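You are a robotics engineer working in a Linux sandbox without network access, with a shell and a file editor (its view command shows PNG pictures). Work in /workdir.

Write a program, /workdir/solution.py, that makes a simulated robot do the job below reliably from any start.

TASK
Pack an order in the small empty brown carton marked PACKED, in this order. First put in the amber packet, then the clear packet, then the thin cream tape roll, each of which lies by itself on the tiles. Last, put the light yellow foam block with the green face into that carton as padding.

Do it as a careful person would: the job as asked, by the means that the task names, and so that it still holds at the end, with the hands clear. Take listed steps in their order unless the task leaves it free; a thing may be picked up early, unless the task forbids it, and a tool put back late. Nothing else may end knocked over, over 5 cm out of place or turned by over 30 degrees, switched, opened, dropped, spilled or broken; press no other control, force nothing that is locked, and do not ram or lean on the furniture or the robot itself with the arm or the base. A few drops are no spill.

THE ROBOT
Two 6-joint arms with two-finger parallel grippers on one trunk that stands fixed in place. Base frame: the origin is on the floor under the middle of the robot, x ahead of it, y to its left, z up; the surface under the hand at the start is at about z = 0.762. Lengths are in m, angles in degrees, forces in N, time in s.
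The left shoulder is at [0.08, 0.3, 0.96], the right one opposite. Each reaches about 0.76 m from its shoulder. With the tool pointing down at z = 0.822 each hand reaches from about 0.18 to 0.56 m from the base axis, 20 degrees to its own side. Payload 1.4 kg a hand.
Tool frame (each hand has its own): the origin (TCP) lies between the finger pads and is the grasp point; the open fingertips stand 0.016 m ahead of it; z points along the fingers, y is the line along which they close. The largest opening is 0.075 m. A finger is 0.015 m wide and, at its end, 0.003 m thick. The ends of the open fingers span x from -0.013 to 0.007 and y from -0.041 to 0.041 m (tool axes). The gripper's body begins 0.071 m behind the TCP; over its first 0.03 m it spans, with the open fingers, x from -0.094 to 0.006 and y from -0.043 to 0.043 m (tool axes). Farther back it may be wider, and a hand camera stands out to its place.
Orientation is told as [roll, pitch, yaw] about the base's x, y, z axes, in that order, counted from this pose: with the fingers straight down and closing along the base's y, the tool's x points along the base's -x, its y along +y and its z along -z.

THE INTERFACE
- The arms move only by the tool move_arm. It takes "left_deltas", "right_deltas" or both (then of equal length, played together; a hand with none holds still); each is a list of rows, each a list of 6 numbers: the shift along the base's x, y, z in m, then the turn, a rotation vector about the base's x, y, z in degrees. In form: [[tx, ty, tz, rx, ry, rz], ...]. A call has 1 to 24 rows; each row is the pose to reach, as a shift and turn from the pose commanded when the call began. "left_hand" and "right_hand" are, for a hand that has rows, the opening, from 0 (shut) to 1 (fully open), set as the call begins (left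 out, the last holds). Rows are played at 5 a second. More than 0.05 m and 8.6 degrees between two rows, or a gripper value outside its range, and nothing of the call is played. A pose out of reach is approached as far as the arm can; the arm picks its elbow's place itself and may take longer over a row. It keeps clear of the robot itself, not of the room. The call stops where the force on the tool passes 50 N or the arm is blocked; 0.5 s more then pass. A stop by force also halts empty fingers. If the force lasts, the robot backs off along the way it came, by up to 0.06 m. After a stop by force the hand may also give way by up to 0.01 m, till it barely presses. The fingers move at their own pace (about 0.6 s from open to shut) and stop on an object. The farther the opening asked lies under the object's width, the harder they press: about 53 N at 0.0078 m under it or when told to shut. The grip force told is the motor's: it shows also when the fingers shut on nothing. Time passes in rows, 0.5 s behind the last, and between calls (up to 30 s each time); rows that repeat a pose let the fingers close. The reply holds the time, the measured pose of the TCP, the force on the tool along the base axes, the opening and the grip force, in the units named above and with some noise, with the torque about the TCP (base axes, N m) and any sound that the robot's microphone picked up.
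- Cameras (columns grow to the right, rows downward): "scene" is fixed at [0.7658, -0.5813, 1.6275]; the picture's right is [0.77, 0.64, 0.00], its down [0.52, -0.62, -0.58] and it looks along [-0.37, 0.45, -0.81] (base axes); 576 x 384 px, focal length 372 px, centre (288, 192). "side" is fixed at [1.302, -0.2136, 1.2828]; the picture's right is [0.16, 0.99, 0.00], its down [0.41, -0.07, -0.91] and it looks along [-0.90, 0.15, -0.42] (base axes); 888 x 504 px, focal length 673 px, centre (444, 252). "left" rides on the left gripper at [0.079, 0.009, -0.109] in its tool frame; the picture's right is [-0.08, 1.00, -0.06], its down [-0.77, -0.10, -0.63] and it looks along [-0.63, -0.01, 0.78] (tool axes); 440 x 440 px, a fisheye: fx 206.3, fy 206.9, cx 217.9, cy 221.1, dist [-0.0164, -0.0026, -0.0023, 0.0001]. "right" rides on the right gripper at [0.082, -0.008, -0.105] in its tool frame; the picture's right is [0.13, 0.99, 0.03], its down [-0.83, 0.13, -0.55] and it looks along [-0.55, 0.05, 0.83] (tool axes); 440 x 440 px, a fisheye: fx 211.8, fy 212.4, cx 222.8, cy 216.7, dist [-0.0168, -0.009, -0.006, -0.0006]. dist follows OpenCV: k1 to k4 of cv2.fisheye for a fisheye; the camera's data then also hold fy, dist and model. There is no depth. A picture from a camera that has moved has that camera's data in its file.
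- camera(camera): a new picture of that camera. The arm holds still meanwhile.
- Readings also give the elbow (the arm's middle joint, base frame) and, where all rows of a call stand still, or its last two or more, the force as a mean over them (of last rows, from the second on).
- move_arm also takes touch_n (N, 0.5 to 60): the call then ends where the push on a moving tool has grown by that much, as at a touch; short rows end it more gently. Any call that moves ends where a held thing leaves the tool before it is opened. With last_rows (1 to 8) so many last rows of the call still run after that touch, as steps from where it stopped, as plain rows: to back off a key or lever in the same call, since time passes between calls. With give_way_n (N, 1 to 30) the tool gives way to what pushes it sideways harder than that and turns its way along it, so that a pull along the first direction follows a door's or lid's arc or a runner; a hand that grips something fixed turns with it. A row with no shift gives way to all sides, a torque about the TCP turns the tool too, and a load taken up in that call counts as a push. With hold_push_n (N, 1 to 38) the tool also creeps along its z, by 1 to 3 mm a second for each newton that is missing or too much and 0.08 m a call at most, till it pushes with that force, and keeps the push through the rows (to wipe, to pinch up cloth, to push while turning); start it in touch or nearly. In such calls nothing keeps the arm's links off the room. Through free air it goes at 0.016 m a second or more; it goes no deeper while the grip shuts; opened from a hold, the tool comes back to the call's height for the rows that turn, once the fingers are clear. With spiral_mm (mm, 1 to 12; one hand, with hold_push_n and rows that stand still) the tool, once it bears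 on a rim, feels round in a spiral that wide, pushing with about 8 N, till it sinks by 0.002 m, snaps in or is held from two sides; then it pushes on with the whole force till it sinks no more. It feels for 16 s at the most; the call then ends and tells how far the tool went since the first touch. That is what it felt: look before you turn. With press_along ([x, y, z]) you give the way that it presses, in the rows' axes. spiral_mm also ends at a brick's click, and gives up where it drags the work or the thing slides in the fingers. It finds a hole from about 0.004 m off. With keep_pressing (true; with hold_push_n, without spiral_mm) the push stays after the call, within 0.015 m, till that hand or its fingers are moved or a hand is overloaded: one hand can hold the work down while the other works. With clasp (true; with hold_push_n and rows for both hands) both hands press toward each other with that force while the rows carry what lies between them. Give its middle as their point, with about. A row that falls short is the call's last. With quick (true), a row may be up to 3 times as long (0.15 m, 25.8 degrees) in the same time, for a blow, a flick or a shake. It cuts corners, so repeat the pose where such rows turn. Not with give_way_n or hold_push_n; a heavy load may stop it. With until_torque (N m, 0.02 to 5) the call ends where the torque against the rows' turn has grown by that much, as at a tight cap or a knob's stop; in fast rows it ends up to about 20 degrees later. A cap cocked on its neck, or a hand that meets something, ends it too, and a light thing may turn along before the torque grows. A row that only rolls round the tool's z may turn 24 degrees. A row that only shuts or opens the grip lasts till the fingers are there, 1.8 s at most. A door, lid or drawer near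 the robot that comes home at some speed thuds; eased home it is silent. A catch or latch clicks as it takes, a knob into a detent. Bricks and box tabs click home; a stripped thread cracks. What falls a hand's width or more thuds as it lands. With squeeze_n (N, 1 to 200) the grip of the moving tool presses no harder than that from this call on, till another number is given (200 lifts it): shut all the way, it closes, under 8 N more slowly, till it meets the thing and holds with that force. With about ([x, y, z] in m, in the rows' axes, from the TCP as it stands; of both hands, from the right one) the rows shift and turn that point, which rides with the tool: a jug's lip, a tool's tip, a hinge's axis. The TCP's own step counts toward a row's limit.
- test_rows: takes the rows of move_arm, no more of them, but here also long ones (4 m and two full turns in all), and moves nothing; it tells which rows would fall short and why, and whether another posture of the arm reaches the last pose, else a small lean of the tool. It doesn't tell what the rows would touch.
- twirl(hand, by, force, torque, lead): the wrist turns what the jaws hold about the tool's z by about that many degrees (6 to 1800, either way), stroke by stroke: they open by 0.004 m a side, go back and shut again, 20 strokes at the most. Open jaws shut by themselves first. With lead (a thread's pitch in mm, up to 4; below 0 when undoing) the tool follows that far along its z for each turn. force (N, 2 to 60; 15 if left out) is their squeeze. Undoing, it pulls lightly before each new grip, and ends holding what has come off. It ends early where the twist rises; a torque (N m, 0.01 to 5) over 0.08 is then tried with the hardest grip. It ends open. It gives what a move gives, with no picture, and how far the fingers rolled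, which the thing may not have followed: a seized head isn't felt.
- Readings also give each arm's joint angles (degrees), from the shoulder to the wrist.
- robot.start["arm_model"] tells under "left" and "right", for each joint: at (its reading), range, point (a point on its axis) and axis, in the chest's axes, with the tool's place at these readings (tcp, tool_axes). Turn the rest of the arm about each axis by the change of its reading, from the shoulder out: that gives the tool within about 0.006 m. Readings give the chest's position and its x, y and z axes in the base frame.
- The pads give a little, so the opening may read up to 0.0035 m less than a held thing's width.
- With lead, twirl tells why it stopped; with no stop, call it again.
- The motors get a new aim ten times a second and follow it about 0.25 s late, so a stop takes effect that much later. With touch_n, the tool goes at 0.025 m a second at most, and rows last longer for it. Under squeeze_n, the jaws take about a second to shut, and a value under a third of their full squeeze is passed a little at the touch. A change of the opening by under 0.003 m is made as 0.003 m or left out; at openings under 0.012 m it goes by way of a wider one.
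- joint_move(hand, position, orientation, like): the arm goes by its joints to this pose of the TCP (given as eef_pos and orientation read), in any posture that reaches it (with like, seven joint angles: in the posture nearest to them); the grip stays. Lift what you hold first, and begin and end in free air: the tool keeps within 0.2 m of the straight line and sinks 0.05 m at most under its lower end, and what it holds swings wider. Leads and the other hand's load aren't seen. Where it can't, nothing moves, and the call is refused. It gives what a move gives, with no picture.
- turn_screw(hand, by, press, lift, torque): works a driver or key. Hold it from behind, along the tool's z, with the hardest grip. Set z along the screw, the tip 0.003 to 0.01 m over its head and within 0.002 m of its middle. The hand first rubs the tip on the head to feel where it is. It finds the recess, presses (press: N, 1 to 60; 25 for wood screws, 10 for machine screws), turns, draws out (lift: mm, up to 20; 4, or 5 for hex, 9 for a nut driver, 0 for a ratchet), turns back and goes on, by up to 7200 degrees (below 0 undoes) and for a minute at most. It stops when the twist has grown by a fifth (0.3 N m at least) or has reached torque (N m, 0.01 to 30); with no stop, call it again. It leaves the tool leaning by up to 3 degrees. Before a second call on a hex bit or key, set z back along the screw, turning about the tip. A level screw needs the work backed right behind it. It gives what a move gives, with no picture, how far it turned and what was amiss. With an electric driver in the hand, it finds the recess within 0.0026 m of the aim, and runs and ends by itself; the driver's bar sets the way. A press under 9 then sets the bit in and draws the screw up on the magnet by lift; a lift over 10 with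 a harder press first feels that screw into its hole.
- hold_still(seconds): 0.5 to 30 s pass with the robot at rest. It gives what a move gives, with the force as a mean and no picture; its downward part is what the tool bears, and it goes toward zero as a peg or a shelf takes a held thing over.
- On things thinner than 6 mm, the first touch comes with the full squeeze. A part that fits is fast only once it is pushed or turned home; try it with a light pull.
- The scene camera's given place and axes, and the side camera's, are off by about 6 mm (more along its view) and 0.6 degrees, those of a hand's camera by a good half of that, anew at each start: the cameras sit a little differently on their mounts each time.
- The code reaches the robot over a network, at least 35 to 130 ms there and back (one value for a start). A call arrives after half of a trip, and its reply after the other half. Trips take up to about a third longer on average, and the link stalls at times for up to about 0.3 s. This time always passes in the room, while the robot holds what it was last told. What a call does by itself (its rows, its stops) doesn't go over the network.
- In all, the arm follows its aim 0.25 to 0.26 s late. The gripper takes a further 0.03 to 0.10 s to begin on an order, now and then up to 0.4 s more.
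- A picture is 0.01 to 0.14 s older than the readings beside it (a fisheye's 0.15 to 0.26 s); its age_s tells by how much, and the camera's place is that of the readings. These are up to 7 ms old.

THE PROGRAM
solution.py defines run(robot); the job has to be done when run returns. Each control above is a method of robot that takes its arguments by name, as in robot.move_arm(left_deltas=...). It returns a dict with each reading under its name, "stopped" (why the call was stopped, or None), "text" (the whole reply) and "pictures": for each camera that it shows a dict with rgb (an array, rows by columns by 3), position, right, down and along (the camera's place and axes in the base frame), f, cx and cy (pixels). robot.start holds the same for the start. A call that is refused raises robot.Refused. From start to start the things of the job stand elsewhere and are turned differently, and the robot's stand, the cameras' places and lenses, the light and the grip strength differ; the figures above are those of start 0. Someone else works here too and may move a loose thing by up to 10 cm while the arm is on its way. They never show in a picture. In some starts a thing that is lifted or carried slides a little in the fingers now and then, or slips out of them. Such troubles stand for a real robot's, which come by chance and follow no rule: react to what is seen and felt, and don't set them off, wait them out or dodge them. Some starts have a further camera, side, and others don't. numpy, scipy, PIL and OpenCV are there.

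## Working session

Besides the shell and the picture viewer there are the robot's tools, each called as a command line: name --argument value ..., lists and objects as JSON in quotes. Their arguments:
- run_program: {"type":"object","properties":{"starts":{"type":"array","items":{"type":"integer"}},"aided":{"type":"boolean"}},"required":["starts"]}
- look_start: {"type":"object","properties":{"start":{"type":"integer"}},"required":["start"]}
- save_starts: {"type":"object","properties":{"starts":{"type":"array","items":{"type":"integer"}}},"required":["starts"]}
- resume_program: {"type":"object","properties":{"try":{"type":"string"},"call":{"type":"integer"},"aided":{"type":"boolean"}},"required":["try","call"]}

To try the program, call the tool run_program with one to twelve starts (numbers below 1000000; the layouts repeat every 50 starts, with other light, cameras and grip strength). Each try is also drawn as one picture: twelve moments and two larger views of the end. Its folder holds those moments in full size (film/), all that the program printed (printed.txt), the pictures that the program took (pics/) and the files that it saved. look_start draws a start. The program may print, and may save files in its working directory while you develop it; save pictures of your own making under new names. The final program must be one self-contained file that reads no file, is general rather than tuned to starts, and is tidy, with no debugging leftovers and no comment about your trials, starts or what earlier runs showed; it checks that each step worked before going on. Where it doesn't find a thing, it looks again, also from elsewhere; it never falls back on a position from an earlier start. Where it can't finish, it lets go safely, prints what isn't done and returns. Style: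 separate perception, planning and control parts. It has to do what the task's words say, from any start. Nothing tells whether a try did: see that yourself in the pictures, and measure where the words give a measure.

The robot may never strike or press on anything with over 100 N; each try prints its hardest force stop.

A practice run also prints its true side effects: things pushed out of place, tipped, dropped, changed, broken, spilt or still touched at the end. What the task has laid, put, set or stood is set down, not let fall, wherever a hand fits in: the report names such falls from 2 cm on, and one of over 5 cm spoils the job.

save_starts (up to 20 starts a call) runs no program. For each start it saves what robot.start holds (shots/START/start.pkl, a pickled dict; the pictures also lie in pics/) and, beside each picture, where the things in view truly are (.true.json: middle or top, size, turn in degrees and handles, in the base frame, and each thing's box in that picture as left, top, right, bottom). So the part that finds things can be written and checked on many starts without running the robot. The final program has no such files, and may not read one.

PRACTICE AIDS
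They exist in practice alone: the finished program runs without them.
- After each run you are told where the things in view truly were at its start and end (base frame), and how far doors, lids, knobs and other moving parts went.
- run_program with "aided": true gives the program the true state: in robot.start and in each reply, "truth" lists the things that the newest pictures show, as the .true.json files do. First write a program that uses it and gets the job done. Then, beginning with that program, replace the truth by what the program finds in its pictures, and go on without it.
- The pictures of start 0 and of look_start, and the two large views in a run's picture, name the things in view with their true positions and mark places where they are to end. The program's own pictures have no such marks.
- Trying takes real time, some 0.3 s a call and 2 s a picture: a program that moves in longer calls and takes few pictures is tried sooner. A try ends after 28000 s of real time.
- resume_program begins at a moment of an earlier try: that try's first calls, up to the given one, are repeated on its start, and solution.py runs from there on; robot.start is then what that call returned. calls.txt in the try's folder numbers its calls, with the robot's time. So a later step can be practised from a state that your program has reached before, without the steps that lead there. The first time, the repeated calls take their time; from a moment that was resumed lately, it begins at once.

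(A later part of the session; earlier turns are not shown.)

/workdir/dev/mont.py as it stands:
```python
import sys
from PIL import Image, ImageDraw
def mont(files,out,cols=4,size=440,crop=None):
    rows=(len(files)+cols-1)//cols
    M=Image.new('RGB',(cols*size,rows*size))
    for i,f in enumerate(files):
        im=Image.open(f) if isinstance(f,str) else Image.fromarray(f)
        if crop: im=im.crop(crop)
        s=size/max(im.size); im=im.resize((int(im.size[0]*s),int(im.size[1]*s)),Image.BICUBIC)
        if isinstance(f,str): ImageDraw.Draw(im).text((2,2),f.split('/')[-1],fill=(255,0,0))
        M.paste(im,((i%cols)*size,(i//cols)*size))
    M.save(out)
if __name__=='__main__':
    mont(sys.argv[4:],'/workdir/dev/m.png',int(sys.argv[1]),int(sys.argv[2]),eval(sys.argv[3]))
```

```bash
cd /workdir; cat src/m_plan.py src/r_control.py
```

```text
# ======================================================================================
# Planning
# ======================================================================================

# ---- Room for the hand ----

BASE_PLATE = Thing("base plate", np.array([0.04, 0.0, 0.80]), 0.0, (0.24, 0.88, 0.07))


def edge_samples(corners, spacing=0.012):
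    """Points along the twelve edges of a block."""
    edges = [(i, i | bit) for i in range(8) for bit in (1, 2, 4) if not i & bit]
    points = [np.linspace(corners[i], corners[j], 2 + int(np.linalg.norm(corners[j] - corners[i]) / spacing))
              for i, j in edges]
    return np.unique(np.concatenate(points).round(4), axis=0)


def hand_points(opening):
    """Points on the gripper, the camera with its stalk, and the wrist, in the tool frame."""
    camera = box_corners((0.070, 0.106), (-0.022, 0.022), (-0.100, -0.135))
    wrist = box_corners((-0.084, -0.004), (-0.040, 0.040), (-0.205, -0.275))
    stalk = np.linspace([-0.01, 0, -0.12], [0.07, 0, -0.115], 8)
    return np.concatenate([edge_samples(block) for block in gripper_blocks(opening) + [camera, wrist]] + [stalk])


def carried(points, places, axes):
    """Points of the tool frame in the base frame, for each of several tool poses."""
    return places[:, None] + points @ axes.transpose(0, 2, 1)


def room(points, things):
    """For each set of points, its least distance from the things."""
    return np.min([thing.distance(points).min(-1) for thing in things] + [np.ones(len(points))], 0)


def shortfall(value, wanted):
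    """Zero where the value is as large as wanted, growing to one where it is zero."""
    return (np.maximum(wanted - value, 0) / wanted) ** 2


@dataclass(frozen=True, eq=False)
class Load:
    """A held thing in the tool frame, and the opening that lets it go."""
    name: str
    pose: Pose
    size: tuple
    release: float

    def points(self):
        if self.name == ROLL:
            rim = heading(np.arange(0.0, 360, 15)) * self.size[0] / 2
            return self.pose.to_base(np.concatenate([rim, rim + UP * self.size[2]]))
        return edge_samples(self.hull(0.0))

    def hull(self, margin):
        return self.pose.to_base(Thing(self.name, np.zeros(3), 0.0, self.size).hull(margin))

    def middle(self):
        return self.pose.to_base(UP * self.size[2] / 2)

    def put_down(self, tool, z):
        """The thing as it would lie at height z, let go at this tool pose."""
        place = np.append(tool.to_base(self.middle())[:2], z)
        return Thing(self.name, place, bearing(tool.axes @ self.pose.axes[:, 0]), self.size)


def load_of(thing, grip):
    """How the thing sits in the hand once the fingers have shut on it at this pose."""
    place, axes = grip.to_local(thing.place), grip.axes.T @ thing.pose.axes
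    place[1] = np.sign(place[1]) * (thing.size[0] - ROLL_WALL) / 2 if thing.name == ROLL else 0.0
    release = {ROLL: 0.030, FOAM: MAX_OPENING}.get(thing.name, 0.045)
    return Load(thing.name, Pose(place, axes), thing.size, release)


# ---- Paths, each as the TCP's places and the tool's axes ----

def straight_path(start, goal, step=0.03):
    change = turn_vector(goal.axes @ start.axes.T)
    count = 1 + int(max(np.linalg.norm(goal.place - start.place) / step, np.linalg.norm(change) / 6))
    share = np.linspace(0, 1, count + 1)[1:, None]
    return start.place + share * (goal.place - start.place), turn(share * change) @ start.axes


def raised(arm, pose, z):
    """The pose lifted to height z, leaning outward or drawn in as far as the arm then needs."""
    if pose.place[2] >= z:
        return pose
    azimuth = arm.azimuth(pose.place)
    lean, draw = np.array(list(itertools.product(np.arange(0.0, 46, 3), np.arange(0, 0.1, 0.01)))).T
    places = np.append(pose.place[:2], z) - draw[:, None] * heading(azimuth)
    axes = turn(lean[:, None] * heading(azimuth - 90)) @ pose.axes
    best = np.argmin(lean + 1000 * draw + 30 * np.maximum(1 - arm.spare(places, axes), 0))
    return Pose(places[best], axes[best])


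def swing_path(arm, start, goal):
    """The path on which all joints turn evenly."""
    first, last = (arm.angles(pose.place, pose.axes) for pose in (start, goal))
    for count in itertools.count(1):
        places, axes = arm.poses(np.linspace(first, last, count + 1))
        turns = turn_vector(axes[1:] @ axes[:-1].transpose(0, 2, 1))
        if np.linalg.norm(np.diff(places, axis=0), axis=1).max() < 0.03 and np.linalg.norm(turns, axis=1).max() < 7.5:
            return places[1:], axes[1:]


def travel_path(arm, start, goal, points, things, table):
    """Up, across and down: the lowest such path on which the points keep clear of the things and above the carton."""
    options = []
    for height in (0.13, 0.16, 0.19, 0.22, 0.26):
        first, last = raised(arm, start, table + height), raised(arm, goal, table + height)
        legs = [straight_path(start, first, 0.02), swing_path(arm, first, last), straight_path(last, goal, 0.02)]
        across = carried(points, *legs[1])
        gap = min(room(across, things).min(), across[..., 2].min() - table - CARTON_SIZE[2] + 0.022)
        options.append((min(gap, 0.035) - 0.01 * height, tuple(np.concatenate(part) for part in zip(*legs))))
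    return max(options, key=lambda option: option[0])[1]


def sidestep(arm, pose, points, things):
    """The pose after the arm has swung a little to that side where the points have more room."""
    poses = [pose.turned(turn_about(2, angle), arm.foot) for angle in (-5.0, 5.0)]
    return poses[room(np.array([option.to_base(points) for option in poses]), things).argmax()]


# ---- Poses to look from ----

def rest_pose(arm):
    """High up and turned outward, out of the other hand's way."""
    azimuth = 28.0 * np.sign(arm.foot[1])
    return Pose(arm.foot + 0.28 * heading(azimuth) + 0.06 * UP, tool_axes(azimuth, 15.0, 0.0, 0.0))


def lookout_pose(arm, target, height=0.24):
    """A pose at this height over the target, from which the hand's camera sees it past the fingers."""
    azimuth, distance = arm.azimuth(target), level_distance(target, arm.foot)
    reach = np.clip(distance - 0.06, 0.27, 0.50)
    lean = np.clip(np.degrees(np.arctan2(distance - reach + 0.11, height + 0.07)) - 12, 10, 40)
    place = np.append((arm.foot + reach * heading(azimuth))[:2], target[2] + height)
    return Pose(place, tool_axes(azimuth, lean, 0.0, 0.0))


# ---- Grips ----

HOVER = 0.06


@dataclass(frozen=True, eq=False)
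class Grip:
    pose: Pose
    opening: float
    cost: float


def grip_depth(thing):
    """How far below the thing's top the fingertips go: those that reach under soft foam get caught in it."""
    return min(0.6 * thing.size[2], 0.04) if thing.name == FOAM else thing.size[2]


def grip_spots(thing):
    """Where and at which yaw the fingers could take the thing, how poor each way is, and the opening."""
    if thing.name == ROLL:
        yaw, side = np.array(list(itertools.product(np.arange(0.0, 360, 10), (-1, 1)))).T
        places = thing.place + side[:, None] * heading(yaw + 90) * ((thing.size[0] - ROLL_WALL) / 2 - 0.003)
        return places, yaw, np.zeros(len(yaw)), 0.036
    skews = (0, -10, 10, -20, 20, -30, 30, -50, 50, -70, 70, 90) if thing.name in PACKETS else (0,)
    flip, skew, along = box_corners((0.0, 180.0), skews, (0, -0.008, 0.008, -0.016, 0.016, -0.024, 0.024)).T
    places = thing.place + along[:, None] * heading(thing.yaw)
    return places, thing.yaw + flip + skew, np.minimum((skew / 20) ** 2, 9) + (along / 0.014) ** 2, MAX_OPENING


def unlikeness(places, axes, pose):
    """How far tool poses are from this one: one for every 4 cm or 40 degrees."""
    return level_distance(places, pose.place) / 0.04 + np.linalg.norm(turn_vector(axes @ pose.axes.T), axis=-1) / 40


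def plan_grips(arm, thing, carton, neighbours, failed, like=None):
    """The grips that this arm can make on the thing, best first: unlike the failed ones, and near like."""
    places, yaw, cost, opening = grip_spots(thing)
    spot, pitch, roll = box_corners(range(len(yaw)), np.arange(-15.0, 31, 7.5), (0, -4, 4, -8, 8, -13, 13, -20, 20)).T
    spot = spot.astype(int)
    axes = tool_axes(yaw[spot], pitch, roll, 0.0)
    points = hand_points(opening)
    over_foot = thing.size[2] - grip_depth(thing) - (axes[:, 2] @ points.T).min(-1)
    middle = thing.size[2] / 2
    places = places[spot] + UP * middle + axes[:, :, 2] * ((over_foot - middle) / axes[:, 2, 2])[:, None]
    spare = np.minimum(arm.spare(places, axes), arm.spare(places + HOVER * UP, axes) + 2)
    cost = cost[spot] + (pitch / 20) ** 2 + (roll / 5) ** 2 + shortfall(spare, 12)
    cost += sum(3 * shortfall(unlikeness(places, axes, pose), 1.5) for pose in failed)
    if like is not None:
        cost += unlikeness(places, axes, like)
    best = np.argsort(np.where(spare > 0, cost, np.inf))[:min(np.sum(spare > 0), 1200)]
    places, axes, cost = places[best], axes[best], cost[best]
    if not len(best):
        return []
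    hull = carried(points, places, axes)
    to_carton, to_others = room(hull, [carton, BASE_PLATE]), room(hull[:, points[:, 2] > -0.06], neighbours)
    cost = cost + 12 * shortfall(to_carton, 0.025) + 4 * shortfall(to_others, 0.012)
    return [Grip(Pose(places[i], axes[i]), opening, cost[i]) for i in np.argsort(cost) if to_carton[i] > 0.005]


# ---- Set-downs ----

@dataclass(frozen=True, eq=False)
class SetDown:
    """The hand comes from entry to pose, where the thing should meet what it is to lie on at height rest.

    If it doesn't, the hand has room to sink farther by leeway.
    """
    entry: Pose
    pose: Pose
    rest: float
    leeway: float
    cost: float


def ground_height(points, floor, things):
    """Height of what lies under the points."""
    return np.max([np.where(thing.beside(points) < 0.003, thing.top, floor) for thing in things]
                  + [np.full(points.shape[:-1], floor)], 0)


def plan_entry(arm, pose, points, carton, z):
    """The pose, with all points above height z, from which the hand best comes straight to this pose."""
    sideways = heading(arm.azimuth(pose.place) - 90)
    best = None, -1.0
    for lean, slant in itertools.product((0.0, 8.0, 16.0), (0.0, 0.5, 1.0)):
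        axes = turn(lean * sideways) @ pose.axes
        rise = max(z - pose.place[2] - (points @ axes[2]).min(), 0.04)
        entry = Pose(pose.place + rise * ((1 - slant) * UP + slant * axes[:, 2] / axes[2, 2]), axes)
        path = straight_path(pose, entry, 0.015)
        gap = min(room(carried(points, *path), [carton]).min(), 0.03)
        if arm.spare(*path).min() > -2 and gap > best[1] + 0.002:
            best = entry, gap
    return best


def plan_set_down(arm, load, spots, spot_costs, carton, things, clear_height):
    """The best way for this arm to set its load down on one of the spots, or None."""
    leans = box_corners(np.arange(0.0, 50, 6), (0, -12, 12, -24, 24), np.arange(-112.0, 113, 14))
    spot, which = (index.ravel() for index in np.indices((len(spots), len(leans))))
    axes = tool_axes(arm.azimuth(spots)[spot], *leans[which].T)
    gripper, held = hand_points(load.release), load.points()
    firm = held if load.name not in PACKETS else load.middle() + (held - load.middle()) * (0.5, 0.3, 1)
    bearers = np.concatenate([gripper[gripper[:, 2] > -0.052][::2], gripper[gripper[:, 2] > 0.015], firm])
    places = spots[spot] - axes @ load.middle()
    places[:, 2] = spots[spot, 2] - (axes[:, 2] @ bearers.T).min(-1)
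    tilt = np.degrees(np.arccos(np.clip(axes[:, 2] @ load.pose.axes[:, 2], -1, 1)))
    spare = arm.spare(places, axes)
    cost = spot_costs[spot] + (tilt / (35 if load.name in PACKETS else 20)) ** 2 + shortfall(spare, 8) / 2
    keep = np.flatnonzero(spare > 0)
    keep = keep[room(carried(gripper[::12], places[keep], axes[keep]), [carton]) > 0.006]
    keep = keep[np.argsort(cost[keep])]

    options = []
    for batch in np.array_split(keep, 1 + len(keep) // 500):
        if not len(batch) or (len(options) >= 30 and options[29][0] < cost[batch[0]]):
            break
        place, turned, floor = places[batch], axes[batch], spots[0, 2]
        under = carried(bearers, place, turned)
        ground = ground_height(under, floor, things)
        place[:, 2] += (ground - under[..., 2]).max(-1)
        rest = ground[:, -len(firm):].mean(-1)
        drop = place[:, 2] + turned[:, 2] @ load.middle() - load.size[2] / 2 - rest
        gap = np.minimum(room(carried(gripper, place, turned), [carton]),
                         room(carried(held, place, turned), [carton]) + 0.004)
        total = cost[batch] + 12 * shortfall(gap, 0.028) + (drop / 0.015) ** 2 + (ground.max(-1) - floor) / 0.02
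        options += [(total[i], Pose(place[i], turned[i]), rest[i], gap[i]) for i in np.flatnonzero(gap > 0.006)]
        options = sorted(options, key=lambda option: option[0])[:60]

    plans = []
    for total, pose, rest, gap in options:
        if plans and total > min(plan.cost for plan in plans):
            break
        entry, entry_gap = plan_entry(arm, pose, np.concatenate([gripper, firm]), carton, clear_height)
        if entry_gap > 0.005:
            depths = np.arange(0.002, 0.011 if load.name == FOAM else 0.021, 0.002)
            roomy = room(pose.to_base(gripper) - depths[:, None, None] * UP, [carton]) > 0.018
            total += 12 * max(shortfall(entry_gap, 0.028) - shortfall(gap, 0.028), 0)
            plans.append(SetDown(entry, pose, rest, depths[roomy].max(initial=0.0), total))
    return min(plans, key=lambda plan: plan.cost, default=None)


def plan_packing(arm, load, carton, packed, drop=0.0):
    """The best way for this arm to set its load down in the carton, or to let it go that far above; or None."""
    along, across = (np.linspace(0.045 - side / 2, side / 2 - 0.045, count) for side, count in zip(carton.size, (13, 9)))
    spots = carton.pose.to_base(box_corners(along, across, [CARTON_WALL + drop]))
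    return plan_set_down(arm, load, spots, np.zeros(len(spots)), carton, packed, carton.top + 0.035)


def plan_hand_over(arm, other_arm, load, carton, things, ground):
    """The best way to set the load down, somewhere among the ground points, for the other arm to take."""
    low, high = ground.min(0), ground.max(0)
    spots = box_corners(np.arange(low[0], high[0], 0.02), np.arange(low[1], high[1], 0.02), [carton.place[2]])
    outline = cv2.convexHull(np.float32(1000 * ground[:, :2]))
    spots = spots[[cv2.pointPolygonTest(outline, tuple(1000 * spot[:2]), True) > 15 for spot in spots]]
    reach = np.maximum(level_distance(spots, arm.foot), level_distance(spots, other_arm.foot))
    costs = (30 * shortfall(room(spots[:, None], things), 0.075) + 20 * shortfall(carton.outside(spots), 0.13)
             + (np.maximum(reach - 0.50, 0) / 0.06) ** 2)
    best = np.argsort(costs)[:25]
    if not len(best):
        return None
    return plan_set_down(arm, load, spots[best], costs[best], carton, things, spots[0, 2] + HOVER)


# ---- Which arm takes a thing, and how ----

HAND_OVER_COST = 4.0


def cost_of(plan):
    return plan.cost if plan else np.inf


def hand_over_cost(arms, thing, carton, packed):
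    """The cost of packing a held thing by way of the table, from where either arm can take it upright."""
    places, yaws, _, _ = grip_spots(thing)
    load = load_of(thing, Pose(places[0] + FINGERTIP * UP, tool_axes(yaws[0], 0.0, 0.0, 0.0)))
    nearest = min(arms, key=lambda arm: level_distance(arm.foot, carton.place))
    return HAND_OVER_COST + min(cost_of(plan_packing(nearest, load, carton, packed)), 20.0)


def plan_transfer(arm, thing, carton, neighbours, failed, packed, detour):
    """The grip that makes taking and packing the thing cheapest, with that whole cost; or None.

    Packing costs the detour at most.
    """
    options, seats = [], []
    for grip in plan_grips(arm, thing, carton, neighbours, failed):
        if len(seats) == 6 or any(option.cost <= grip.cost for option in options):
            break
        load = load_of(thing, grip.pose)
        seat = (round(load.pose.axes[0, 2] * 8), np.sign(load.pose.place[1]))
        if seat not in seats:
            seats.append(seat)
            options.append(replace(grip, cost=grip.cost + min(cost_of(plan_packing(arm, load, carton, packed)), detour)))
    return min(options, key=cost_of, default=None)


# ======================================================================================
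# Control
# ======================================================================================

SQUEEZE = {AMBER: 10.0, CLEAR: 10.0, ROLL: 14.0, FOAM: 7.0}
LEAST_WIDTH = {AMBER: 0.0015, CLEAR: 0.0015, ROLL: 0.003, FOAM: 0.008}
TOUCH = 7.0
MOST_TRAIL, MOST_TWIST = np.array([0.004, 0.004, 0.016]), 1.5


class Setback(Exception):
    """A step didn't come out as planned."""


class Impasse(Exception):
    """There is no way on."""


class Rig:
    """The robot and its newest readings."""

    def __init__(self, robot):
        self.robot, self.readings = robot, robot.start

    def move(self, **arguments):
        """Play a move and tell why it was stopped, if it was."""
        try:
            self.readings = self.robot.move_arm(**arguments)
        except self.robot.Refused as refusal:
            raise Setback(f"a move was refused: {refusal}") from refusal
        return self.readings["stopped"]

    def picture(self, camera):
        return self.robot.camera(camera=camera)["pictures"][camera]


def rows_through(start, places, axes):
    """Rows of one call through as many of these poses as it has room for, and how many those are."""
    rows, count = [np.zeros(6)], 0
    for row in np.hstack([places - start.place, turn_vector(axes @ start.axes.T)]):
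        step = row - rows[-1]
        parts = 1 + int(max(np.linalg.norm(step[:3]) / 0.045, np.linalg.norm(step[3:]) / 8.4))
        if count and len(rows) + parts > 22:
            break
        rows += list(np.linspace(rows[-1], row, parts + 1)[1:])
        count += 1
    return rows[1:], count


class Arm:
    """One arm with its gripper and camera. All poses are true ones, as far as the calibration knows."""

    def __init__(self, rig, hand, grid_heading):
        self.rig, self.hand = rig, hand
        self.load, self.feels_load = None, False
        self.command = self.reading
        self.calibration = Calibration(hand, self.reading, grid_heading)
        self.calibration.learn(View(rig.readings["pictures"][hand], self.reading, self.opening))

    @property
    def reading(self):
        readings = self.rig.readings
        axes = Rotation.from_euler("xyz", readings[f"{self.hand}_orientation"], degrees=True).as_matrix()
        return Pose(np.array(readings[f"{self.hand}_eef_pos"], float), axes @ TOOL_DOWN)

    @property
    def pose(self):
        return self.calibration.true_pose(self.reading)

    @property
    def linkage(self):
        return self.calibration.linkage

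    @property
    def opening(self):
        return self.rig.readings[f"{self.hand}_grip_width"]

    @property
    def push(self):
        return self.rig.readings[f"{self.hand}_ft_force"][2]

    def points(self):
        """Points on the hand and its load, in the tool frame."""
        points = hand_points(self.opening)
        return np.concatenate([points, self.load.points()]) if self.load else points

    def blocks(self):
        """Convex blocks that cover the whole arm, its camera and its load."""
        pose, cube = self.pose, box_corners(*[(-0.035, 0.035)] * 3)
        spine = self.linkage.spine(pose)
        links = [np.concatenate([one + cube, other + cube]) for one, other in zip(spine[:-2], spine[1:])]
        hand = gripper_blocks(self.opening) + [box_corners((0, 0.115), (-0.03, 0.03), (-0.09, -0.15))]
        return links + [pose.to_base(block) for block in hand + ([self.load.hull(0.015)] if self.load else [])]

    def _view(self, learn=False):
        view = View(self.rig.picture(self.hand), self.reading, self.opening)
        if learn:
            self.calibration.learn(view)
        self.calibration.correct(view)
        return view

    def look(self, learn=False):
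        """What the hand's camera shows past the load."""
        view = self._view(learn)
        return view.without([view.tool.to_base(self.load.hull(0.005))]) if self.load else view

    def sees_load(self, aside):
        """Move aside, and tell whether the load came along."""
        before = self._view()
        self.go(aside, 0.01)
        self._play(np.zeros((1, 6)))
        trace(f"felt {self.feels_load}")
        return came_along(self.load.hull(0.01), before, self._view())

    def _play(self, rows, opening=None, **options):
        """Play rows, keep track of the pose that they leave commanded, and feel whether the load is still held."""
        if opening is not None:
            options[f"{self.hand}_hand"] = min(opening / MAX_OPENING, 1.0)
        stopped = self.rig.move(**{f"{self.hand}_deltas": np.array(rows).tolist()}, **options)
        played = Pose(self.command.place + rows[-1][:3], turn(rows[-1][3:]) @ self.command.axes)
        self.command = self.reading if stopped else played
        if self.feels_load and self.opening < LEAST_WIDTH[self.load.name]:
            self.feels_load = False
            raise Setback(f"the {self.load.name} slipped")
        return stopped

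    def _shift(self, shift, rows):
        return self._play(np.linspace(0, np.append(shift, np.zeros(3)), rows + 1)[1:])

    def _rein_in(self):
        """In free air, the commanded pose can't be farther from the reading than friction lets the tool trail."""
        reading = self.reading
        shift = np.clip(self.command.place - reading.place, -MOST_TRAIL, MOST_TRAIL)
        twist = np.clip(turn_vector(self.command.axes @ reading.axes.T), -MOST_TWIST, MOST_TWIST)
        self.command = Pose(reading.place + shift, turn(twist) @ reading.axes)

    def follow(self, places, axes, **options):
        """Go along a path. Where something leaves the tool but the load is still held, go on from there."""
        places, axes = self.calibration.readings(places, axes)
        stops = 0
        while len(places):
            rows, count = rows_through(self.command, places, axes)
            stopped = self._play(rows + rows[-1:], **options)
            self._rein_in()
            if stopped:
                stops += 1
                if stops > 5 or "left the tool" not in stopped:
                    raise Setback(f"the {self.hand} arm was stopped: {stopped}")
                count = min(np.linalg.norm(places[:count] - self.reading.place, axis=-1).argmin() + 1, count - 1)
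            places, axes = places[count:], axes[count:]

    def go(self, goal, step=0.02, **options):
        self.follow(*straight_path(self.pose, goal, step), **options)

    def travel(self, goal, obstacles, table, **options):
        self.follow(*travel_path(self.linkage, self.pose, goal, self.points(), obstacles, table), **options)

    def lower(self, goal, leeway):
        """Sink step by step to the goal, and by the leeway below it, till something bears the hand. True if so.

        Friction also holds the hand up for a step or two, so the higher it stalls, the longer it has to.
        """
        stalled = 0.0
        for _ in range(20):
            miss = goal.place - self.pose.place
            if miss[2] > leeway - 0.002:
                break
            step = np.clip(leeway - miss[2], 0.004, 0.007)
            stopped = self._shift(miss * (0.5, 0.5, 0) * (stalled == 0) - step * UP, rows=2)
            above = self.pose.place[2] - goal.place[2]
            sunk = -miss[2] - above
            stalled = stalled + step - sunk if sunk < 0.45 * step and not stopped else 0.0
            trace(f"   lower above {above * 1000:.1f} stalled {stalled * 1000:.1f} lag {(self.reading.place - self.command.place) * 1000} F {self.push:.1f}")
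            if stalled > 0.010 + 0.5 * max(above, 0) or (stalled and self.push > TOUCH):
                break
        if stalled:
            self._shift(stalled * UP, rows=1)
        return stalled > 0

    def ease_off(self):
        """Rise till the fingertips have just left what bore them."""
        low = self.pose.place[2]
        for _ in range(4):
            if self.pose.place[2] < low + 0.0025:
                self._shift(0.006 * UP, rows=2)
        trace(f"eased {(self.pose.place[2] - low) * 1000:.1f}")

    def grip(self, load):
        self._play(np.zeros((1, 6)), opening=0.0, squeeze_n=SQUEEZE[load.name])
        self._play(np.zeros((2, 6)))
        if self.opening < LEAST_WIDTH[load.name]:
            raise Setback(f"the fingers missed the {load.name}")
        self.load, self.feels_load = load, True

    def let_go(self):
        self.feels_load = False
        self._play(np.zeros((1, 6)), opening=self.load.release, squeeze_n=200)

    def wipe_fingers(self):
        """Shut and open the fingers, so that what clings to them comes off."""
        self._play(np.zeros((1, 6)), opening=0.0, squeeze_n=10)
        trace(f"wiped {self.opening}")
        self.let_go()
```

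```bash
cd /workdir; cat src/s_job.py src/y_end.py; cat src/z_debug.py
```

```text
# ======================================================================================
# The job
# ======================================================================================

ROUGH_TABLE_HEIGHT = 0.762
ATTEMPTS = 16
MOST_ALARMS = 3
LIFT = 0.045
SWEEP = ((0.38, 0.3), (0.6, 0.3), (0.6, 0.1), (0.38, 0.1), (0.38, -0.1), (0.6, -0.1), (0.6, -0.35), (0.38, -0.35))


class Job:
    """Knows where things were last seen, and takes the steps of the packing one by one."""

    def __init__(self, robot):
        self.rig = Rig(robot)
        pictures = robot.start["pictures"]
        self.room_cameras = [camera for camera in ("scene", "side") if camera in pictures]
        grid_heading = tile_heading([View(pictures[camera]) for camera in self.room_cameras])
        self.arms = [Arm(self.rig, hand, grid_heading) for hand in HANDS]
        self.table_heights = [ROUGH_TABLE_HEIGHT]
        self.carton = find_carton([self.room_view(pictures[camera]) for camera in self.room_cameras],
                                  self.table, CARTON_SIZE)
        self.scene, self.fullness = None, 0.0
        self.to_do = list(ORDER)
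        self.things = {}
        self.released = {}
        self.ground = []
        self.failed_grips = []
        self.hand_overs = self.alarms = 0

    @property
    def table(self):
        """The table's height, from the sightings of the carton's foot and the fingertips' touches so far."""
        return np.median(self.table_heights)

    @property
    def packed(self):
        return [thing for thing in self.released.values() if thing.name not in self.to_do]

    @property
    def holder(self):
        return next((arm for arm in self.arms if arm.load), None)

    # ---- Moving ----

    def park(self, arm):
        rest = rest_pose(arm.linkage)
        if np.linalg.norm(arm.pose.place - rest.place) > 0.05:
            arm.travel(rest, [self.carton, BASE_PLATE], self.table)

    def other(self, arm):
        return self.arms[1 - self.arms.index(arm)]

    def nearest_arm(self, place):
        return min(self.arms, key=lambda arm: level_distance(place, arm.linkage.foot))

    def travel(self, arm, goal, **options):
        """Take the arm to the goal, with the other one out of its way."""
        self.park(self.other(arm))
        if unlikeness(goal.place, goal.axes, arm.pose) < 1.2 and abs(goal.place[2] - arm.pose.place[2]) < 0.04:
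            arm.go(goal, **options)
        else:
            arm.travel(goal, [self.carton, BASE_PLATE], self.table, **options)

    # ---- Looking ----

    def room_view(self, picture):
        return View(picture).without([block for arm in self.arms for block in arm.blocks()])

    def on_table(self, place):
        return np.append(place[:2], self.table)

    def neighbours(self, name):
        return [thing for thing in self.things.values() if thing.name != name]

    def find(self, view, place, half_side):
        """Those things still to be taken that the view shows round this place."""
        held = self.holder and self.holder.load.name
        expected = {name: self.things.get(name) for name in self.to_do if name != held}
        return find_things(view, self.on_table(place), half_side, self.carton, expected)

    def note_carton(self, carton):
        """Take in a new sighting of the carton; what lies in it goes along."""
        old = self.carton
        self.carton = replace(carton, yaw=old.yaw + wrap(carton.yaw - old.yaw, 180))
        for name, thing in self.released.items():
            self.released[name] = replace(thing, place=self.carton.pose.to_base(old.pose.to_local(thing.place)),
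                                          yaw=thing.yaw + self.carton.yaw - old.yaw)

    def survey(self):
        """With both arms out of the way, see the carton, its contents and the things with the room's cameras."""
        for arm in self.arms:
            self.park(arm)
        views = [self.room_view(self.rig.picture(camera)) for camera in self.room_cameras]
        self.note_carton(find_carton(views, self.table, self.carton.size))
        self.scene, self.fullness = views[0], fullness(views[0], self.carton)
        for view in reversed(views):
            self.things.update(self.find(view, (0.5, 0.0), 0.5))
        trace("survey", self.carton, *self.things.values())

    def sight_carton(self, view, size_spread=0.0):
        """Fit the carton to a hand's view, so that it is known as that arm measures. True if it shows well."""
        carton = fit_block([(view, brownness(view))], self.carton, 0.03, 0.008, size_spread)
        trace("  carton fit", carton, np.array(carton.size) * 1000)
        if carton.score > LEAST_SCORE[CARTON]:
            self.note_carton(carton)
            self.table_heights.append(carton.place[2])
        return carton.score > LEAST_SCORE[CARTON]

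    def look_at_carton(self, arm, size_spread=0.0):
        for height in (0.24, 0.28, 0.20):
            self.travel(arm, lookout_pose(arm.linkage, self.on_table(self.carton.place), height))
            if self.sight_carton(arm.look(learn=True), size_spread):
                return
            self.survey()
        raise Setback("the carton isn't to be seen")

    def check_carton(self, arm):
        """Before a hand goes down, see that the carton is where it was; if it isn't, measure it anew."""
        if self.alarms < MOST_ALARMS and has_moved(self.carton, self.scene, self.room_view(self.rig.picture("scene"))):
            self.alarms += 1
            self.survey()
            self.look_at_carton(arm)
            raise Setback("the carton isn't where it was")

    def look_for(self, name, arm, place):
        """Look at this place from well above it. True if the thing lies there or near by."""
        self.travel(arm, lookout_pose(arm.linkage, self.on_table(place), 0.20), opening=MAX_OPENING)
        view = arm.look(learn=True)
        self.sight_carton(view)
        found = self.find(view, place, 0.24)
        self.things.pop(name, None)
        self.things.update(found)
        trace("look_for", arm.hand, *self.things.values())
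        return name in self.things

    def search(self, name):
        """Look for the thing all over the table. True if it lies there."""
        if name in self.things:
            place = self.things[name].place
            if self.look_for(name, self.nearest_arm(place), place):
                return True
        return any(self.look_for(name, self.nearest_arm(self.on_table(place)), place) for place in SWEEP)

    def has_arrived(self, name, fullness_before):
        """Whether the thing is in the carton: it shows there or was let go there, and it lies nowhere else."""
        self.survey()
        trace(f"added {(self.fullness - fullness_before) * 1e4:.1f}")
        if self.fullness < 1.07 * fullness_before + 2e-5:
            return self.carton.outside(self.released[name].place) < 0.05 and not self.search(name)
        lookalike = self.things.get(name)
        return not (lookalike and self.look_for(name, self.nearest_arm(lookalike.place), lookalike.place))

    # ---- Taking a thing ----

    def choose_grip(self, name, detour):
        """The arm and the grip that get the thing into the carton best."""
        grips = [plan_transfer(arm.linkage, self.things[name], self.carton, self.neighbours(name),
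                               self.failed_grips, self.packed, detour) for arm in self.arms]
        trace("choose", [round(float(cost_of(grip)), 1) for grip in grips], f"detour {detour:.1f}")
        if not any(grips):
            del self.things[name]
            raise Setback(f"neither hand can take the {name}")
        return min(zip(self.arms, grips), key=lambda choice: cost_of(choice[1]))

    def adjust(self, arm, grip, before, tolerance):
        """The grip, fitted to the newest sighting of a thing that should still be where it was before."""
        thing = self.things.get(before.name)
        if thing is None or level_distance(thing.place, before.place) > tolerance:
            raise Setback(f"the {before.name} isn't where it was")
        grips = plan_grips(arm.linkage, thing, self.carton, self.neighbours(thing.name), self.failed_grips,
                           like=grip.pose.shifted(thing.place - before.place))
        if not grips:
            self.failed_grips.append(grip.pose)
            raise Setback(f"the {thing.name} is out of the {arm.hand} hand's reach")
        return grips[0]

    def aim(self, arm, name, grip):
        """Come to hover over the thing, till the hand's camera shows it lying still under the fingers.

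        The carton may hide it from there, so in a second attempt the sighting from high above has to do.
        """
        before = self.things[name]
        self.look_for(name, arm, before.place)
        grip = self.adjust(arm, grip, before, 0.06)
        self.travel(arm, grip.pose.shifted(HOVER * UP), opening=grip.opening)
        for looks in range(6):
            before = self.things[name]
            found = self.find(arm.look(), before.place, 0.18)
            self.things.update(found)
            if name not in found and not self.failed_grips:
                self.failed_grips.append(grip.pose)
                raise Setback(f"the {name} doesn't show under the hand")
            grip = self.adjust(arm, grip, before, 0.035)
            trace("aim", self.things[name], f"miss {level_distance(grip.pose.place, arm.pose.place) * 1000:.1f} cost {grip.cost:.1f}")
            if unlikeness(grip.pose.place, grip.pose.axes, arm.pose) > (0.4 if looks else 0.1):
                self.travel(arm, grip.pose.shifted(HOVER * UP))
            elif looks and level_distance(self.things[name].place, before.place) < 0.008:
                return grip
        self.failed_grips.append(grip.pose)
        raise Setback(f"the hand didn't come to rest over the {name}")

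    def touch_down(self, arm, thing, grip):
        """Bring the open fingers down round the thing, and see that it hasn't been moved meanwhile."""
        depth = grip_depth(thing)
        arm.go(grip.pose.shifted((depth + 0.008) * UP), 0.01)
        if arm.lower(grip.pose, 0.0 if depth < thing.size[2] else 0.025):
            self.table_heights.append(arm.pose.to_base(arm.points())[:, 2].min())
        trace(f"table {self.table:.4f} {self.table_heights[-1]:.4f}")
        trace(f"touch aside {(arm.pose.place - grip.pose.place) @ grip.pose.axes * 1000}")
        now = self.find(arm.look(), thing.place, 0.18).get(thing.name, thing)
        trace("down", now, now is thing)
        if level_distance(now.place, thing.place) > 0.022:
            self.things[thing.name] = now
            raise Setback(f"the {thing.name} isn't where it was")
        if arm.pose.place[2] - grip.pose.place[2] > (0.022 if thing.name != FOAM else 0.012):
            raise Setback(f"the fingers met something over the {thing.name}")

    def pick(self, name, arm, grip):
        grip = self.aim(arm, name, grip)
        thing = self.things[name]
        self.check_carton(arm)
        try:
            self.touch_down(arm, thing, grip)
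            arm.grip(load_of(thing, grip.pose))
        except Setback:
            self.failed_grips.append(grip.pose)
            arm.go(grip.pose.shifted(HOVER * UP), 0.01, opening=grip.opening, squeeze_n=200)
            raise
        trace(f"gripped {arm.opening}")
        self.released.pop(name, None)
        self.ground.append(self.things.pop(name).hull())
        arm.go(arm.pose.shifted(LIFT * UP), 0.01)
        snap(arm, "lifted")
        trace(_SNAP and arm.sees_load(sidestep(arm.linkage, arm.pose, arm.points(), [self.carton, BASE_PLATE])))

    def check_load(self):
        """A load that the fingers no longer feel is gone, unless the camera shows it hanging from them."""
        arm = self.holder
        if arm and not arm.feels_load:
            self.released.setdefault(arm.load.name, arm.load.put_down(arm.pose, self.table))
            arm.go(raised(arm.linkage, arm.pose, self.table + 0.09))
            aside = sidestep(arm.linkage, arm.pose, arm.points(), [self.carton, BASE_PLATE])
            if self.alarms < MOST_ALARMS and arm.sees_load(aside):
                self.alarms += 1
            else:
                arm.load = None

    # ---- Setting it down ----

    def set_down(self, arm, plan):
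        """Go in by the plan's entry, lower the load till it rests, let go and come back with nothing."""
        load = arm.load
        self.travel(arm, plan.entry)
        self.check_carton(arm)
        trace(f"set_down cost {plan.cost:.1f} lean {np.degrees(np.arccos(-0.999999 * plan.pose.axes[2, 2])):.0f} gap {room(plan.pose.to_base(hand_points(load.release))[None], [self.carton])[0] * 1000:.0f} leeway {plan.leeway * 1000:.0f}")
        places, axes = straight_path(plan.pose, plan.entry, 0.01)
        try:
            arm.follow(*straight_path(plan.entry, plan.pose.shifted(0.006 * UP), 0.012), touch_n=25)
            borne = arm.lower(plan.pose, plan.leeway)
            trace(f"placed {(arm.pose.place - plan.pose.place) * 1000} width {arm.opening}")
            snap(arm, "placed")
            above = arm.pose.place[2] - plan.pose.place[2]
            if above > 0.03:
                raise Setback(f"the hand met something as it set the {load.name} down")
            self.released[load.name] = load.put_down(arm.pose, max(plan.rest + above, self.table))
            if borne:
                arm.ease_off()
            arm.let_go()
            low = places[:, 2] < arm.pose.place[2] + LIFT + 0.01
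            arm.follow(places[low], axes[low])
            arm.wipe_fingers()
        finally:
            arm.go(plan.entry, 0.012)
        snap(arm, "left")
        self.check_load()
        if arm.load:
            raise Setback(f"the {load.name} clings to the fingers")

    def packing_plan(self, arm):
        """Only where the hand doesn't get down into the carton is the thing let go a little above its floor."""
        for drop in (0.0, 0.015, 0.03):
            plan = plan_packing(arm.linkage, arm.load, self.carton, self.packed, drop)
            if plan:
                return plan
        raise Setback(f"the {arm.hand} hand doesn't reach into the carton")

    def put_in_carton(self, arm):
        """Come over the carton, measure it from there with the hand's own camera, and go in."""
        self.travel(arm, self.packing_plan(arm).entry)
        if not self.sight_carton(arm.look()):
            self.look_at_carton(arm)
        self.set_down(arm, self.packing_plan(arm))

    def put_on_table(self, arm):
        """Lay the load on a free spot that both hands reach."""
        name = arm.load.name
        plan = plan_hand_over(arm.linkage, self.other(arm).linkage, arm.load, self.carton, self.neighbours(name),
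                              np.concatenate(self.ground))
        if plan is None:
            raise Setback(f"there is no room to set the {name} down")
        self.set_down(arm, plan)
        self.things[name] = self.released[name]
        self.hand_overs += 1

    # ---- The whole ----

    def advance(self, name):
        """Take the thing, unless it is held, and put it in the carton or where a hand can better take it from."""
        if not self.holder and name not in self.things:
            self.survey()
            if not self.search(name):
                raise Impasse(f"the {name} is nowhere to be seen")
        flat = Thing(name, np.zeros(3), 0.0, SIZE[name])
        detour = hand_over_cost([arm.linkage for arm in self.arms], flat, self.carton, self.packed)
        detour += 8 * self.hand_overs
        if not self.holder:
            self.pick(name, *self.choose_grip(name, detour))
        arm = self.holder
        direct = cost_of(plan_packing(arm.linkage, arm.load, self.carton, self.packed))
        trace(f"direct {direct:.1f} detour {detour:.1f}")
        if direct <= detour or (self.hand_overs and arm is self.nearest_arm(self.carton.place)):
            self.put_in_carton(arm)
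        else:
            self.put_on_table(arm)

    def pack(self, name):
        """Get the thing into the carton, going on from wherever a setback leaves it."""
        fullness_before, self.failed_grips = self.fullness, []
        self.hand_overs = self.alarms = 0
        for _ in range(ATTEMPTS):
            try:
                self.check_load()
                if name in self.released and name not in self.things and not self.holder:
                    if self.has_arrived(name, fullness_before):
                        return
                self.advance(name)
            except Setback as setback:
                print(f"Trying again: {setback}.")
        raise Impasse(f"the {name} couldn't be got into the carton")

    def prepare(self):
        self.survey()
        for arm in self.arms:
            arm.look(learn=True)
        self.look_at_carton(self.nearest_arm(self.carton.place), size_spread=0.015)
        self.ground = [thing.hull() for thing in (self.carton, *self.things.values())]

    def withdraw(self):
        """Lay down what is still held, and take both hands away."""
        for arm in self.arms:
            try:
                if arm.load:
                    self.put_on_table(arm)
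                self.park(arm)
            except Setback as setback:
                print(f"The {arm.hand} hand isn't clear: {setback}.")

    def run(self):
        try:
            self.prepare()
            while self.to_do:
                trace("=====", self.to_do[0])
                self.pack(self.to_do[0])
                print(f"The {self.to_do.pop(0)} is in the carton.")
        except (Setback, Impasse) as reason:
            print(f"Giving up: {reason}. Not packed: {', '.join(self.to_do)}.")
        self.withdraw()


def run(robot):
    Job(robot).run()

cat: src/z_debug.py: No such file or directory
```

```bash
cd /workdir; cat dev/z_debug.py; cat dev/t_find.py; cat dev/lib.py; cat dev/ed.py; cat dev/o.sh
```

```text
# ---- development harness ----
import pickle as _pickle, builtins as _b, time as _time, traceback as _tb
np.set_printoptions(precision=1, suppress=True, linewidth=200)
_LOG, _TRUTH, _VIEWS = [], {}, []
_TN = {AMBER: 'amber tab packet', CLEAR: 'clear tab packet', ROLL: 'spare tape roll', FOAM: 'sponge', CARTON: 'dispatch carton'}
def _tyaw(t):
    if 'yaw' in t: return t['yaw']
    c = np.array(t['corners']); a = c[1]-c[0]+c[2]-c[3]; b = c[2]-c[1]+c[3]-c[0]
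    return bearing(b if np.hypot(*b[:2]) > np.hypot(*a[:2]) else a)
def _fmt(a):
    if not isinstance(a, Thing): return a
    s = '<%s %.3f %.3f %.3f y%.0f s%.2f' % (a.name[:5], *a.place, a.yaw, a.score)
    t = _TRUTH.get(_TN.get(a.name))
    if t: s += ' err %.0f %.0f y%.0f' % (*(1000*(a.place[:2]-t['centre'][:2])), 0 if a.name == ROLL else wrap(a.yaw-_tyaw(t), 180))
    return s + '>'
def trace(*a):
    t = next((o['t'] for _, _, o in _LOG[::-1] if 't' in o), 0)
    with open('out.txt', 'a') as f: _b.print('[%d %.0f]' % (len(_LOG)-1, t), *map(_fmt, a), file=f)
def print(*a):
    trace('PRINT', *a); _b.print(*a)
def snap(arm, tag):
    if _SNAP: trace('snap', tag); arm.look(); _LOG[-1][1]['tag'] = tag
_DROPS = {}
def _fault(r, name, k, stack):
    job = _JOB[0] if _JOB else None
    if not _FAULT or name != 'move_arm' or not job or not job.holder or 'travel' not in stack or 'put_in_carton' not in stack: return
    arm = job.holder; key = arm.hand + '_deltas'
    if key not in k or _DROPS.get(arm.load.name) or len(k[key]) < 6: return
    _DROPS[arm.load.name] = 1
    n = max(1, int(len(k[key]) * np.random.default_rng().uniform(*_FAULT)))
    r.move_arm(**{key: k[key][:n]})
    r.move_arm(**{key: [[0] * 6], arm.hand + '_hand': 1.0, 'squeeze_n': 200})
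    o = dict(r.move_arm(**{key: [[0] * 6], arm.hand + '_hand': 0.0, 'squeeze_n': 10}))
    o['stopped'] = 'INJECTED: a held thing left the tool'
    return o
_JOB = []
_init = Job.__init__
def _init2(s, r): _init(s, r); _JOB.append(s)
Job.__init__ = _init2
class _Spy:
    def __init__(s, robot):
        s._r = robot; s.Refused = robot.Refused; s.start = s._note('start', {}, robot.start)
        if _FAULT: s.start['pictures'] = {a: b for a, b in s.start['pictures'].items() if a != 'side'}
    def _note(s, name, k, o):
        _LOG.append((name, k, o))
        for t in o.get('truth') or []: _TRUTH[t['name']] = t
        if o.get('stopped'): trace('STOP', o['stopped'][:150])
        for l in o.get('text', '').splitlines():
            if name != 'start' and ('sound' in l or 'short' in l or 'reach' in l): trace('TEXT', l[:200])
        return {a: b for a, b in o.items() if a != 'truth'}
    def __getattr__(s, name):
        def call(**k):
            stack = [f.name for f in _tb.extract_stack()[-8:-1]]
            o = _fault(s._r, name, k, stack) or getattr(s._r, name)(**k)
            k['stack'] = stack
            return s._note(name, k, o)
        return call
_run = run
def run(robot):
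    t0 = _time.process_time()
    try: _run(_Spy(robot))
    except BaseException: trace(_tb.format_exc()); raise
    finally:
        trace('cpu %.0f' % (_time.process_time()-t0))
        for _, _, o in _LOG:
            for p in o.get('pictures', {}).values(): p['rgb'] = np.asarray(p['rgb'], np.uint8)
        _pickle.dump(_LOG, open('log.pkl', 'wb'))
from lib import *
from multiprocessing import Pool
cv2.setNumThreads(1)
def work(src):
    R=[];M=[]
    for name,v,T,tag in dataset(src):
        if tag in ('above','down','lifted','placed','left') or 'put_in' in tag: continue
        W=truethings(T); mid=np.array([.5,-.05,W[CARTON].place[2]])
        C=fit_block([(v,brownness(v))],W[CARTON],.02,.003); hid=[C if C.score>.6 else W[CARTON]]
        Ro=find_rolls(v,mid,.45,hid); hid+=[r for r in Ro if r.score>LEAST_SCORE[ROLL]]
        F=find_foams(v,mid,.45,hid); hid+=[f for f in F if f.score>LEAST_SCORE[FOAM]]
        A=F+Ro+find_packets(v,mid,.45,hid)
        for t in A:
            w=min([W[n] for n in (PACKETS if t.name in PACKETS else [t.name]) if n in W],key=lambda w:level_distance(t.place,w.place),default=W[CARTON])
            R.append(dict(view=name,name=w.name,e=level_distance(t.place,w.place)*1000,dy=abs(wrap(t.yaw-w.yaw,180)),p=t.place[:2].round(2).tolist(),sc=t.score,right=float(t.name==w.name)))
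        for n in ORDER:
            w=lying(T,n)
            if w is None: continue
            seen=TopView(v,w.place,.05,hid[:1]).seen.mean()
            if seen>.95 and (v.tool is not None or not isinstance(src,int) or n in PACKETS):
                M.append((n,name,max([t.score for t in A if t.name==n and level_distance(t.place,w.place)<.045]+[0])))
    return R,M
if __name__=='__main__':
    srcs=shots()+[os.path.basename(os.path.dirname(f)) for f in sorted(glob.glob('/workdir/runs/*/log.pkl')) if int(f.split('/')[3][:3])>=6]
    if len(sys.argv)>2: srcs=[s for s in srcs if str(s).startswith(sys.argv[2])]
    out=Pool(2).map(work,srcs,1); R=sum((o[0] for o in out),[]); M=sum((o[1] for o in out),[])
    pickle.dump((R,M),open('/workdir/dev/find.pkl','wb'))
    for n in [ORDER[int(c)] for c in sys.argv[1]]:
        G=[r for r in R if r['name']==n and r['e']<45 and r['sc']>LEAST_SCORE[n]]; B=[r for r in R if r['name']==n and r['e']>=45]
        print('==',n,len(G),len(B))
        for k in G[0]:
            if k not in('view','name','p'): print('   ',k,' '.join('%.3f'%x for x in np.percentile([g[k] for g in G],(0,2,10,50,90,98,100))))
        for b in sorted(B,key=lambda b:-b['sc'])[:10]: print('  FALSE',b['view'],b['p'],' '.join('%s %.3f'%(k,x) for k,x in b.items() if k not in('view','name','p','dy','e')))
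        print('  WEAK of',sum(m[0]==n for m in M),[(m[1],round(float(m[2]),2)) for m in M if m[0]==n and m[2]<.7])
import glob,sys,os,pickle,json,time
def trace(*a): pass
for _f in sorted(glob.glob('/workdir/src/[a-y]_*.py')):
    exec(compile(open(_f).read(),_f,'exec'))
from summ import truth
from mont import mont
np.set_printoptions(precision=1,suppress=True,linewidth=200)
def toolpose(o,h): return Pose(np.array(o[h+'_eef_pos']),Rotation.from_euler('xyz',o[h+'_orientation'],degrees=True).as_matrix()@TOOL_DOWN)
def startviews(s):
    d=pickle.load(open(f'/workdir/shots/{s}/start.pkl','rb'))
    return {c:View(p,toolpose(d,c) if c in HANDS else None) for c,p in d['pictures'].items()}
def shots(): return sorted(int(x) for x in os.listdir('/workdir/shots'))
def tyaw(t):
    if 'yaw' in t: return t['yaw']
    c=np.array(t['corners']); a=c[1]-c[0]+c[2]-c[3]; b=c[2]-c[1]+c[3]-c[0]
    if np.hypot(*b[:2])>np.hypot(*a[:2]): a=b
    return np.degrees(np.arctan2(a[1],a[0]))
TN={AMBER:'amber tab packet',CLEAR:'clear tab packet',ROLL:'spare tape roll',FOAM:'sponge'}
def poly(im,v,P,col,k=1,closed=True):
    P=np.asarray(P); Q=np.roll(P,-1,0)
    if not closed: P,Q=P[:-1],Q[:-1]
    P=np.concatenate([np.linspace(a,b,8) for a,b in zip(P,Q)])
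    cv2.polylines(im,[(np.clip((v.pixels(P)+.5)*k-.5,-3000,3000)*16).astype(np.int32)],False,col,1,cv2.LINE_AA,4)
def drawtruth(v,T,k=1,im=None,col=(255,0,0)):
    im=cv2.resize(v.rgb,None,fx=k,fy=k,interpolation=cv2.INTER_CUBIC) if im is None else im
    z0=T['dispatch carton']['foot_top_z'][0]
    for n,sz,z in [('dispatch carton',CARTON_SIZE,.1),('dispatch carton',CARTON_SIZE,0),('sponge',SIZE[FOAM],.032),(TN[AMBER],SIZE[AMBER],.005),(TN[CLEAR],SIZE[AMBER],.005),(TN[ROLL],None,.014)]:
        if n not in T: continue
        t=T[n]; P=Pose(np.r_[t['centre'][:2],z0+z],turn_about(2,tyaw(t)))
        L=heading(np.arange(0,360,15.))*.0465 if sz is None else np.array([[1,1,0],[1,-1,0],[-1,-1,0],[-1,1,0]])*sz/2
        poly(im,v,P.to_base(L),col,k)
    return im
def truethings(T):
    c=T['dispatch carton']; z0=c['foot_top_z'][0]
    o={CARTON:Thing(CARTON,np.r_[c['centre'][:2],z0],c['yaw'],CARTON_SIZE)}
    for n in ORDER:
        if TN[n] in T: t=T[TN[n]]; o[n]=Thing(n,np.r_[t['centre'][:2],z0],tyaw(t),SIZE[n])
    return o
def logviews(r):
    L=pickle.load(open(r+'/log.pkl','rb')); T={}
    for i,(name,k,o) in enumerate(L):
        if 'left_eef_pos' in o: last=o
        for t in o.get('truth') or []: T[t['name']]=t
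        for h,p in o['pictures'].items():
            yield i,h,(View(p,toolpose(last,h),last[h+'_grip_width']) if h in HANDS else View(p)),dict(T)
def runviews(r,nlearn=4):
    V=list(logviews(r)); yaw=tile_heading([v for i,h,v,T in V if i==0 and h not in HANDS])
    for hand in HANDS:
        HV=[v for i,h,v,T in V if h==hand]; C=Calibration(hand,HV[0].tool,yaw)
        for v in ([HV[0]]+[v for v in HV if v.tool.place[2]>.95])[:nlearn]: C.learn(v)
        for v in HV: C.correct(v)
    return V
def grid(tiles,cols,out='/workdir/dev/m.png'):
    H=max(t.shape[0] for t in tiles); W=max(t.shape[1] for t in tiles); M=np.zeros((H*-(-len(tiles)//cols),W*cols,3),np.uint8)
    for i,t in enumerate(tiles): M[i//cols*H:i//cols*H+t.shape[0],i%cols*W:i%cols*W+t.shape[1]]=t if t.ndim==3 else t[...,None]
    cv2.imwrite(out,M[...,::-1])
def label(im,s,at=(2,12),col=(255,0,0)):
    im=np.ascontiguousarray(im); cv2.putText(im,s,tuple(int(a) for a in at),0,.42,col,1,cv2.LINE_AA); return im
def _pack(v):
    d=dict(v.__dict__); d.pop('colour'); d['pose']=(v.pose.place,v.pose.axes); d['tool']=v.tool and (v.tool.place,v.tool.axes); d['usable']=np.packbits(v.usable); return d
def _unpack(d):
    v=View.__new__(View); v.__dict__.update(d); v.pose=Pose(*d['pose']); v.tool=d['tool'] and Pose(*d['tool'])
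    v.usable=np.unpackbits(d['usable'])[:v.rgb.shape[0]*v.rgb.shape[1]].reshape(v.rgb.shape[:2])>0; v.colour=v._against(v.white); return v
def dataset(src):
    """(label, View, truth things, tag)"""
    os.makedirs('/workdir/dev/cache',exist_ok=True); f=f'/workdir/dev/cache/{src}.pkl'
    if not os.path.exists(f):
        if isinstance(src,int):
            V=startviews(src); y=tile_heading([V[c] for c in V if c not in HANDS])
            for h in HANDS:
                C=Calibration(h,V[h].tool,y); C.learn(V[h]); C.correct(V[h])
            D=[(f'{src}{c[:2]}',_pack(V[c]),truth(src),'') for c in V]
        else:
            L=pickle.load(open(f'/workdir/runs/{src}/log.pkl','rb'))
            D=[(f'{src[1:3]}/{src[9:]}{h[:2]}{i}',_pack(v),T,L[i][1].get('tag') or ' '.join(s for s in L[i][1].get('stack',[]))) for i,h,v,T in runviews('/workdir/runs/'+src) if i]
        pickle.dump(D,open(f,'wb'))
    for n,d,T,tag in pickle.load(open(f,'rb')): yield n,_unpack(d),T,tag
def lying(T,name):
    """the thing if it lies on the table outside the carton"""
    W=truethings(T)
    if name in W and T[TN[name]]['centre'][2]-W[CARTON].place[2]<.022 and W[CARTON].outside(W[name].place)>0: return W[name]
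def sub(p,a,b,n=1):
    p='/workdir/src/'+p; s=open(p).read(); assert s.count(a)>=1,(p,a); assert n==0 or s.count(a)==n,(p,a,s.count(a)); open(p,'w').write(s.replace(a,b))
def between(p,a,b,new):
    p='/workdir/src/'+p; s=open(p).read(); i=s.index(a); j=s.index(b,i); open(p,'w').write(s[:i]+new+s[j:])
#!/bin/sh
# brief log
for d in "$@"; do echo "#### $d"; grep -v -e 'lower above' -e '\] snap' -e 'carton fit' -e '\] survey' -e 'look_for' -e '\] aim' -e 'is in the carton' -e '\] direct' $d/out.txt | cut -c1-200; done
```

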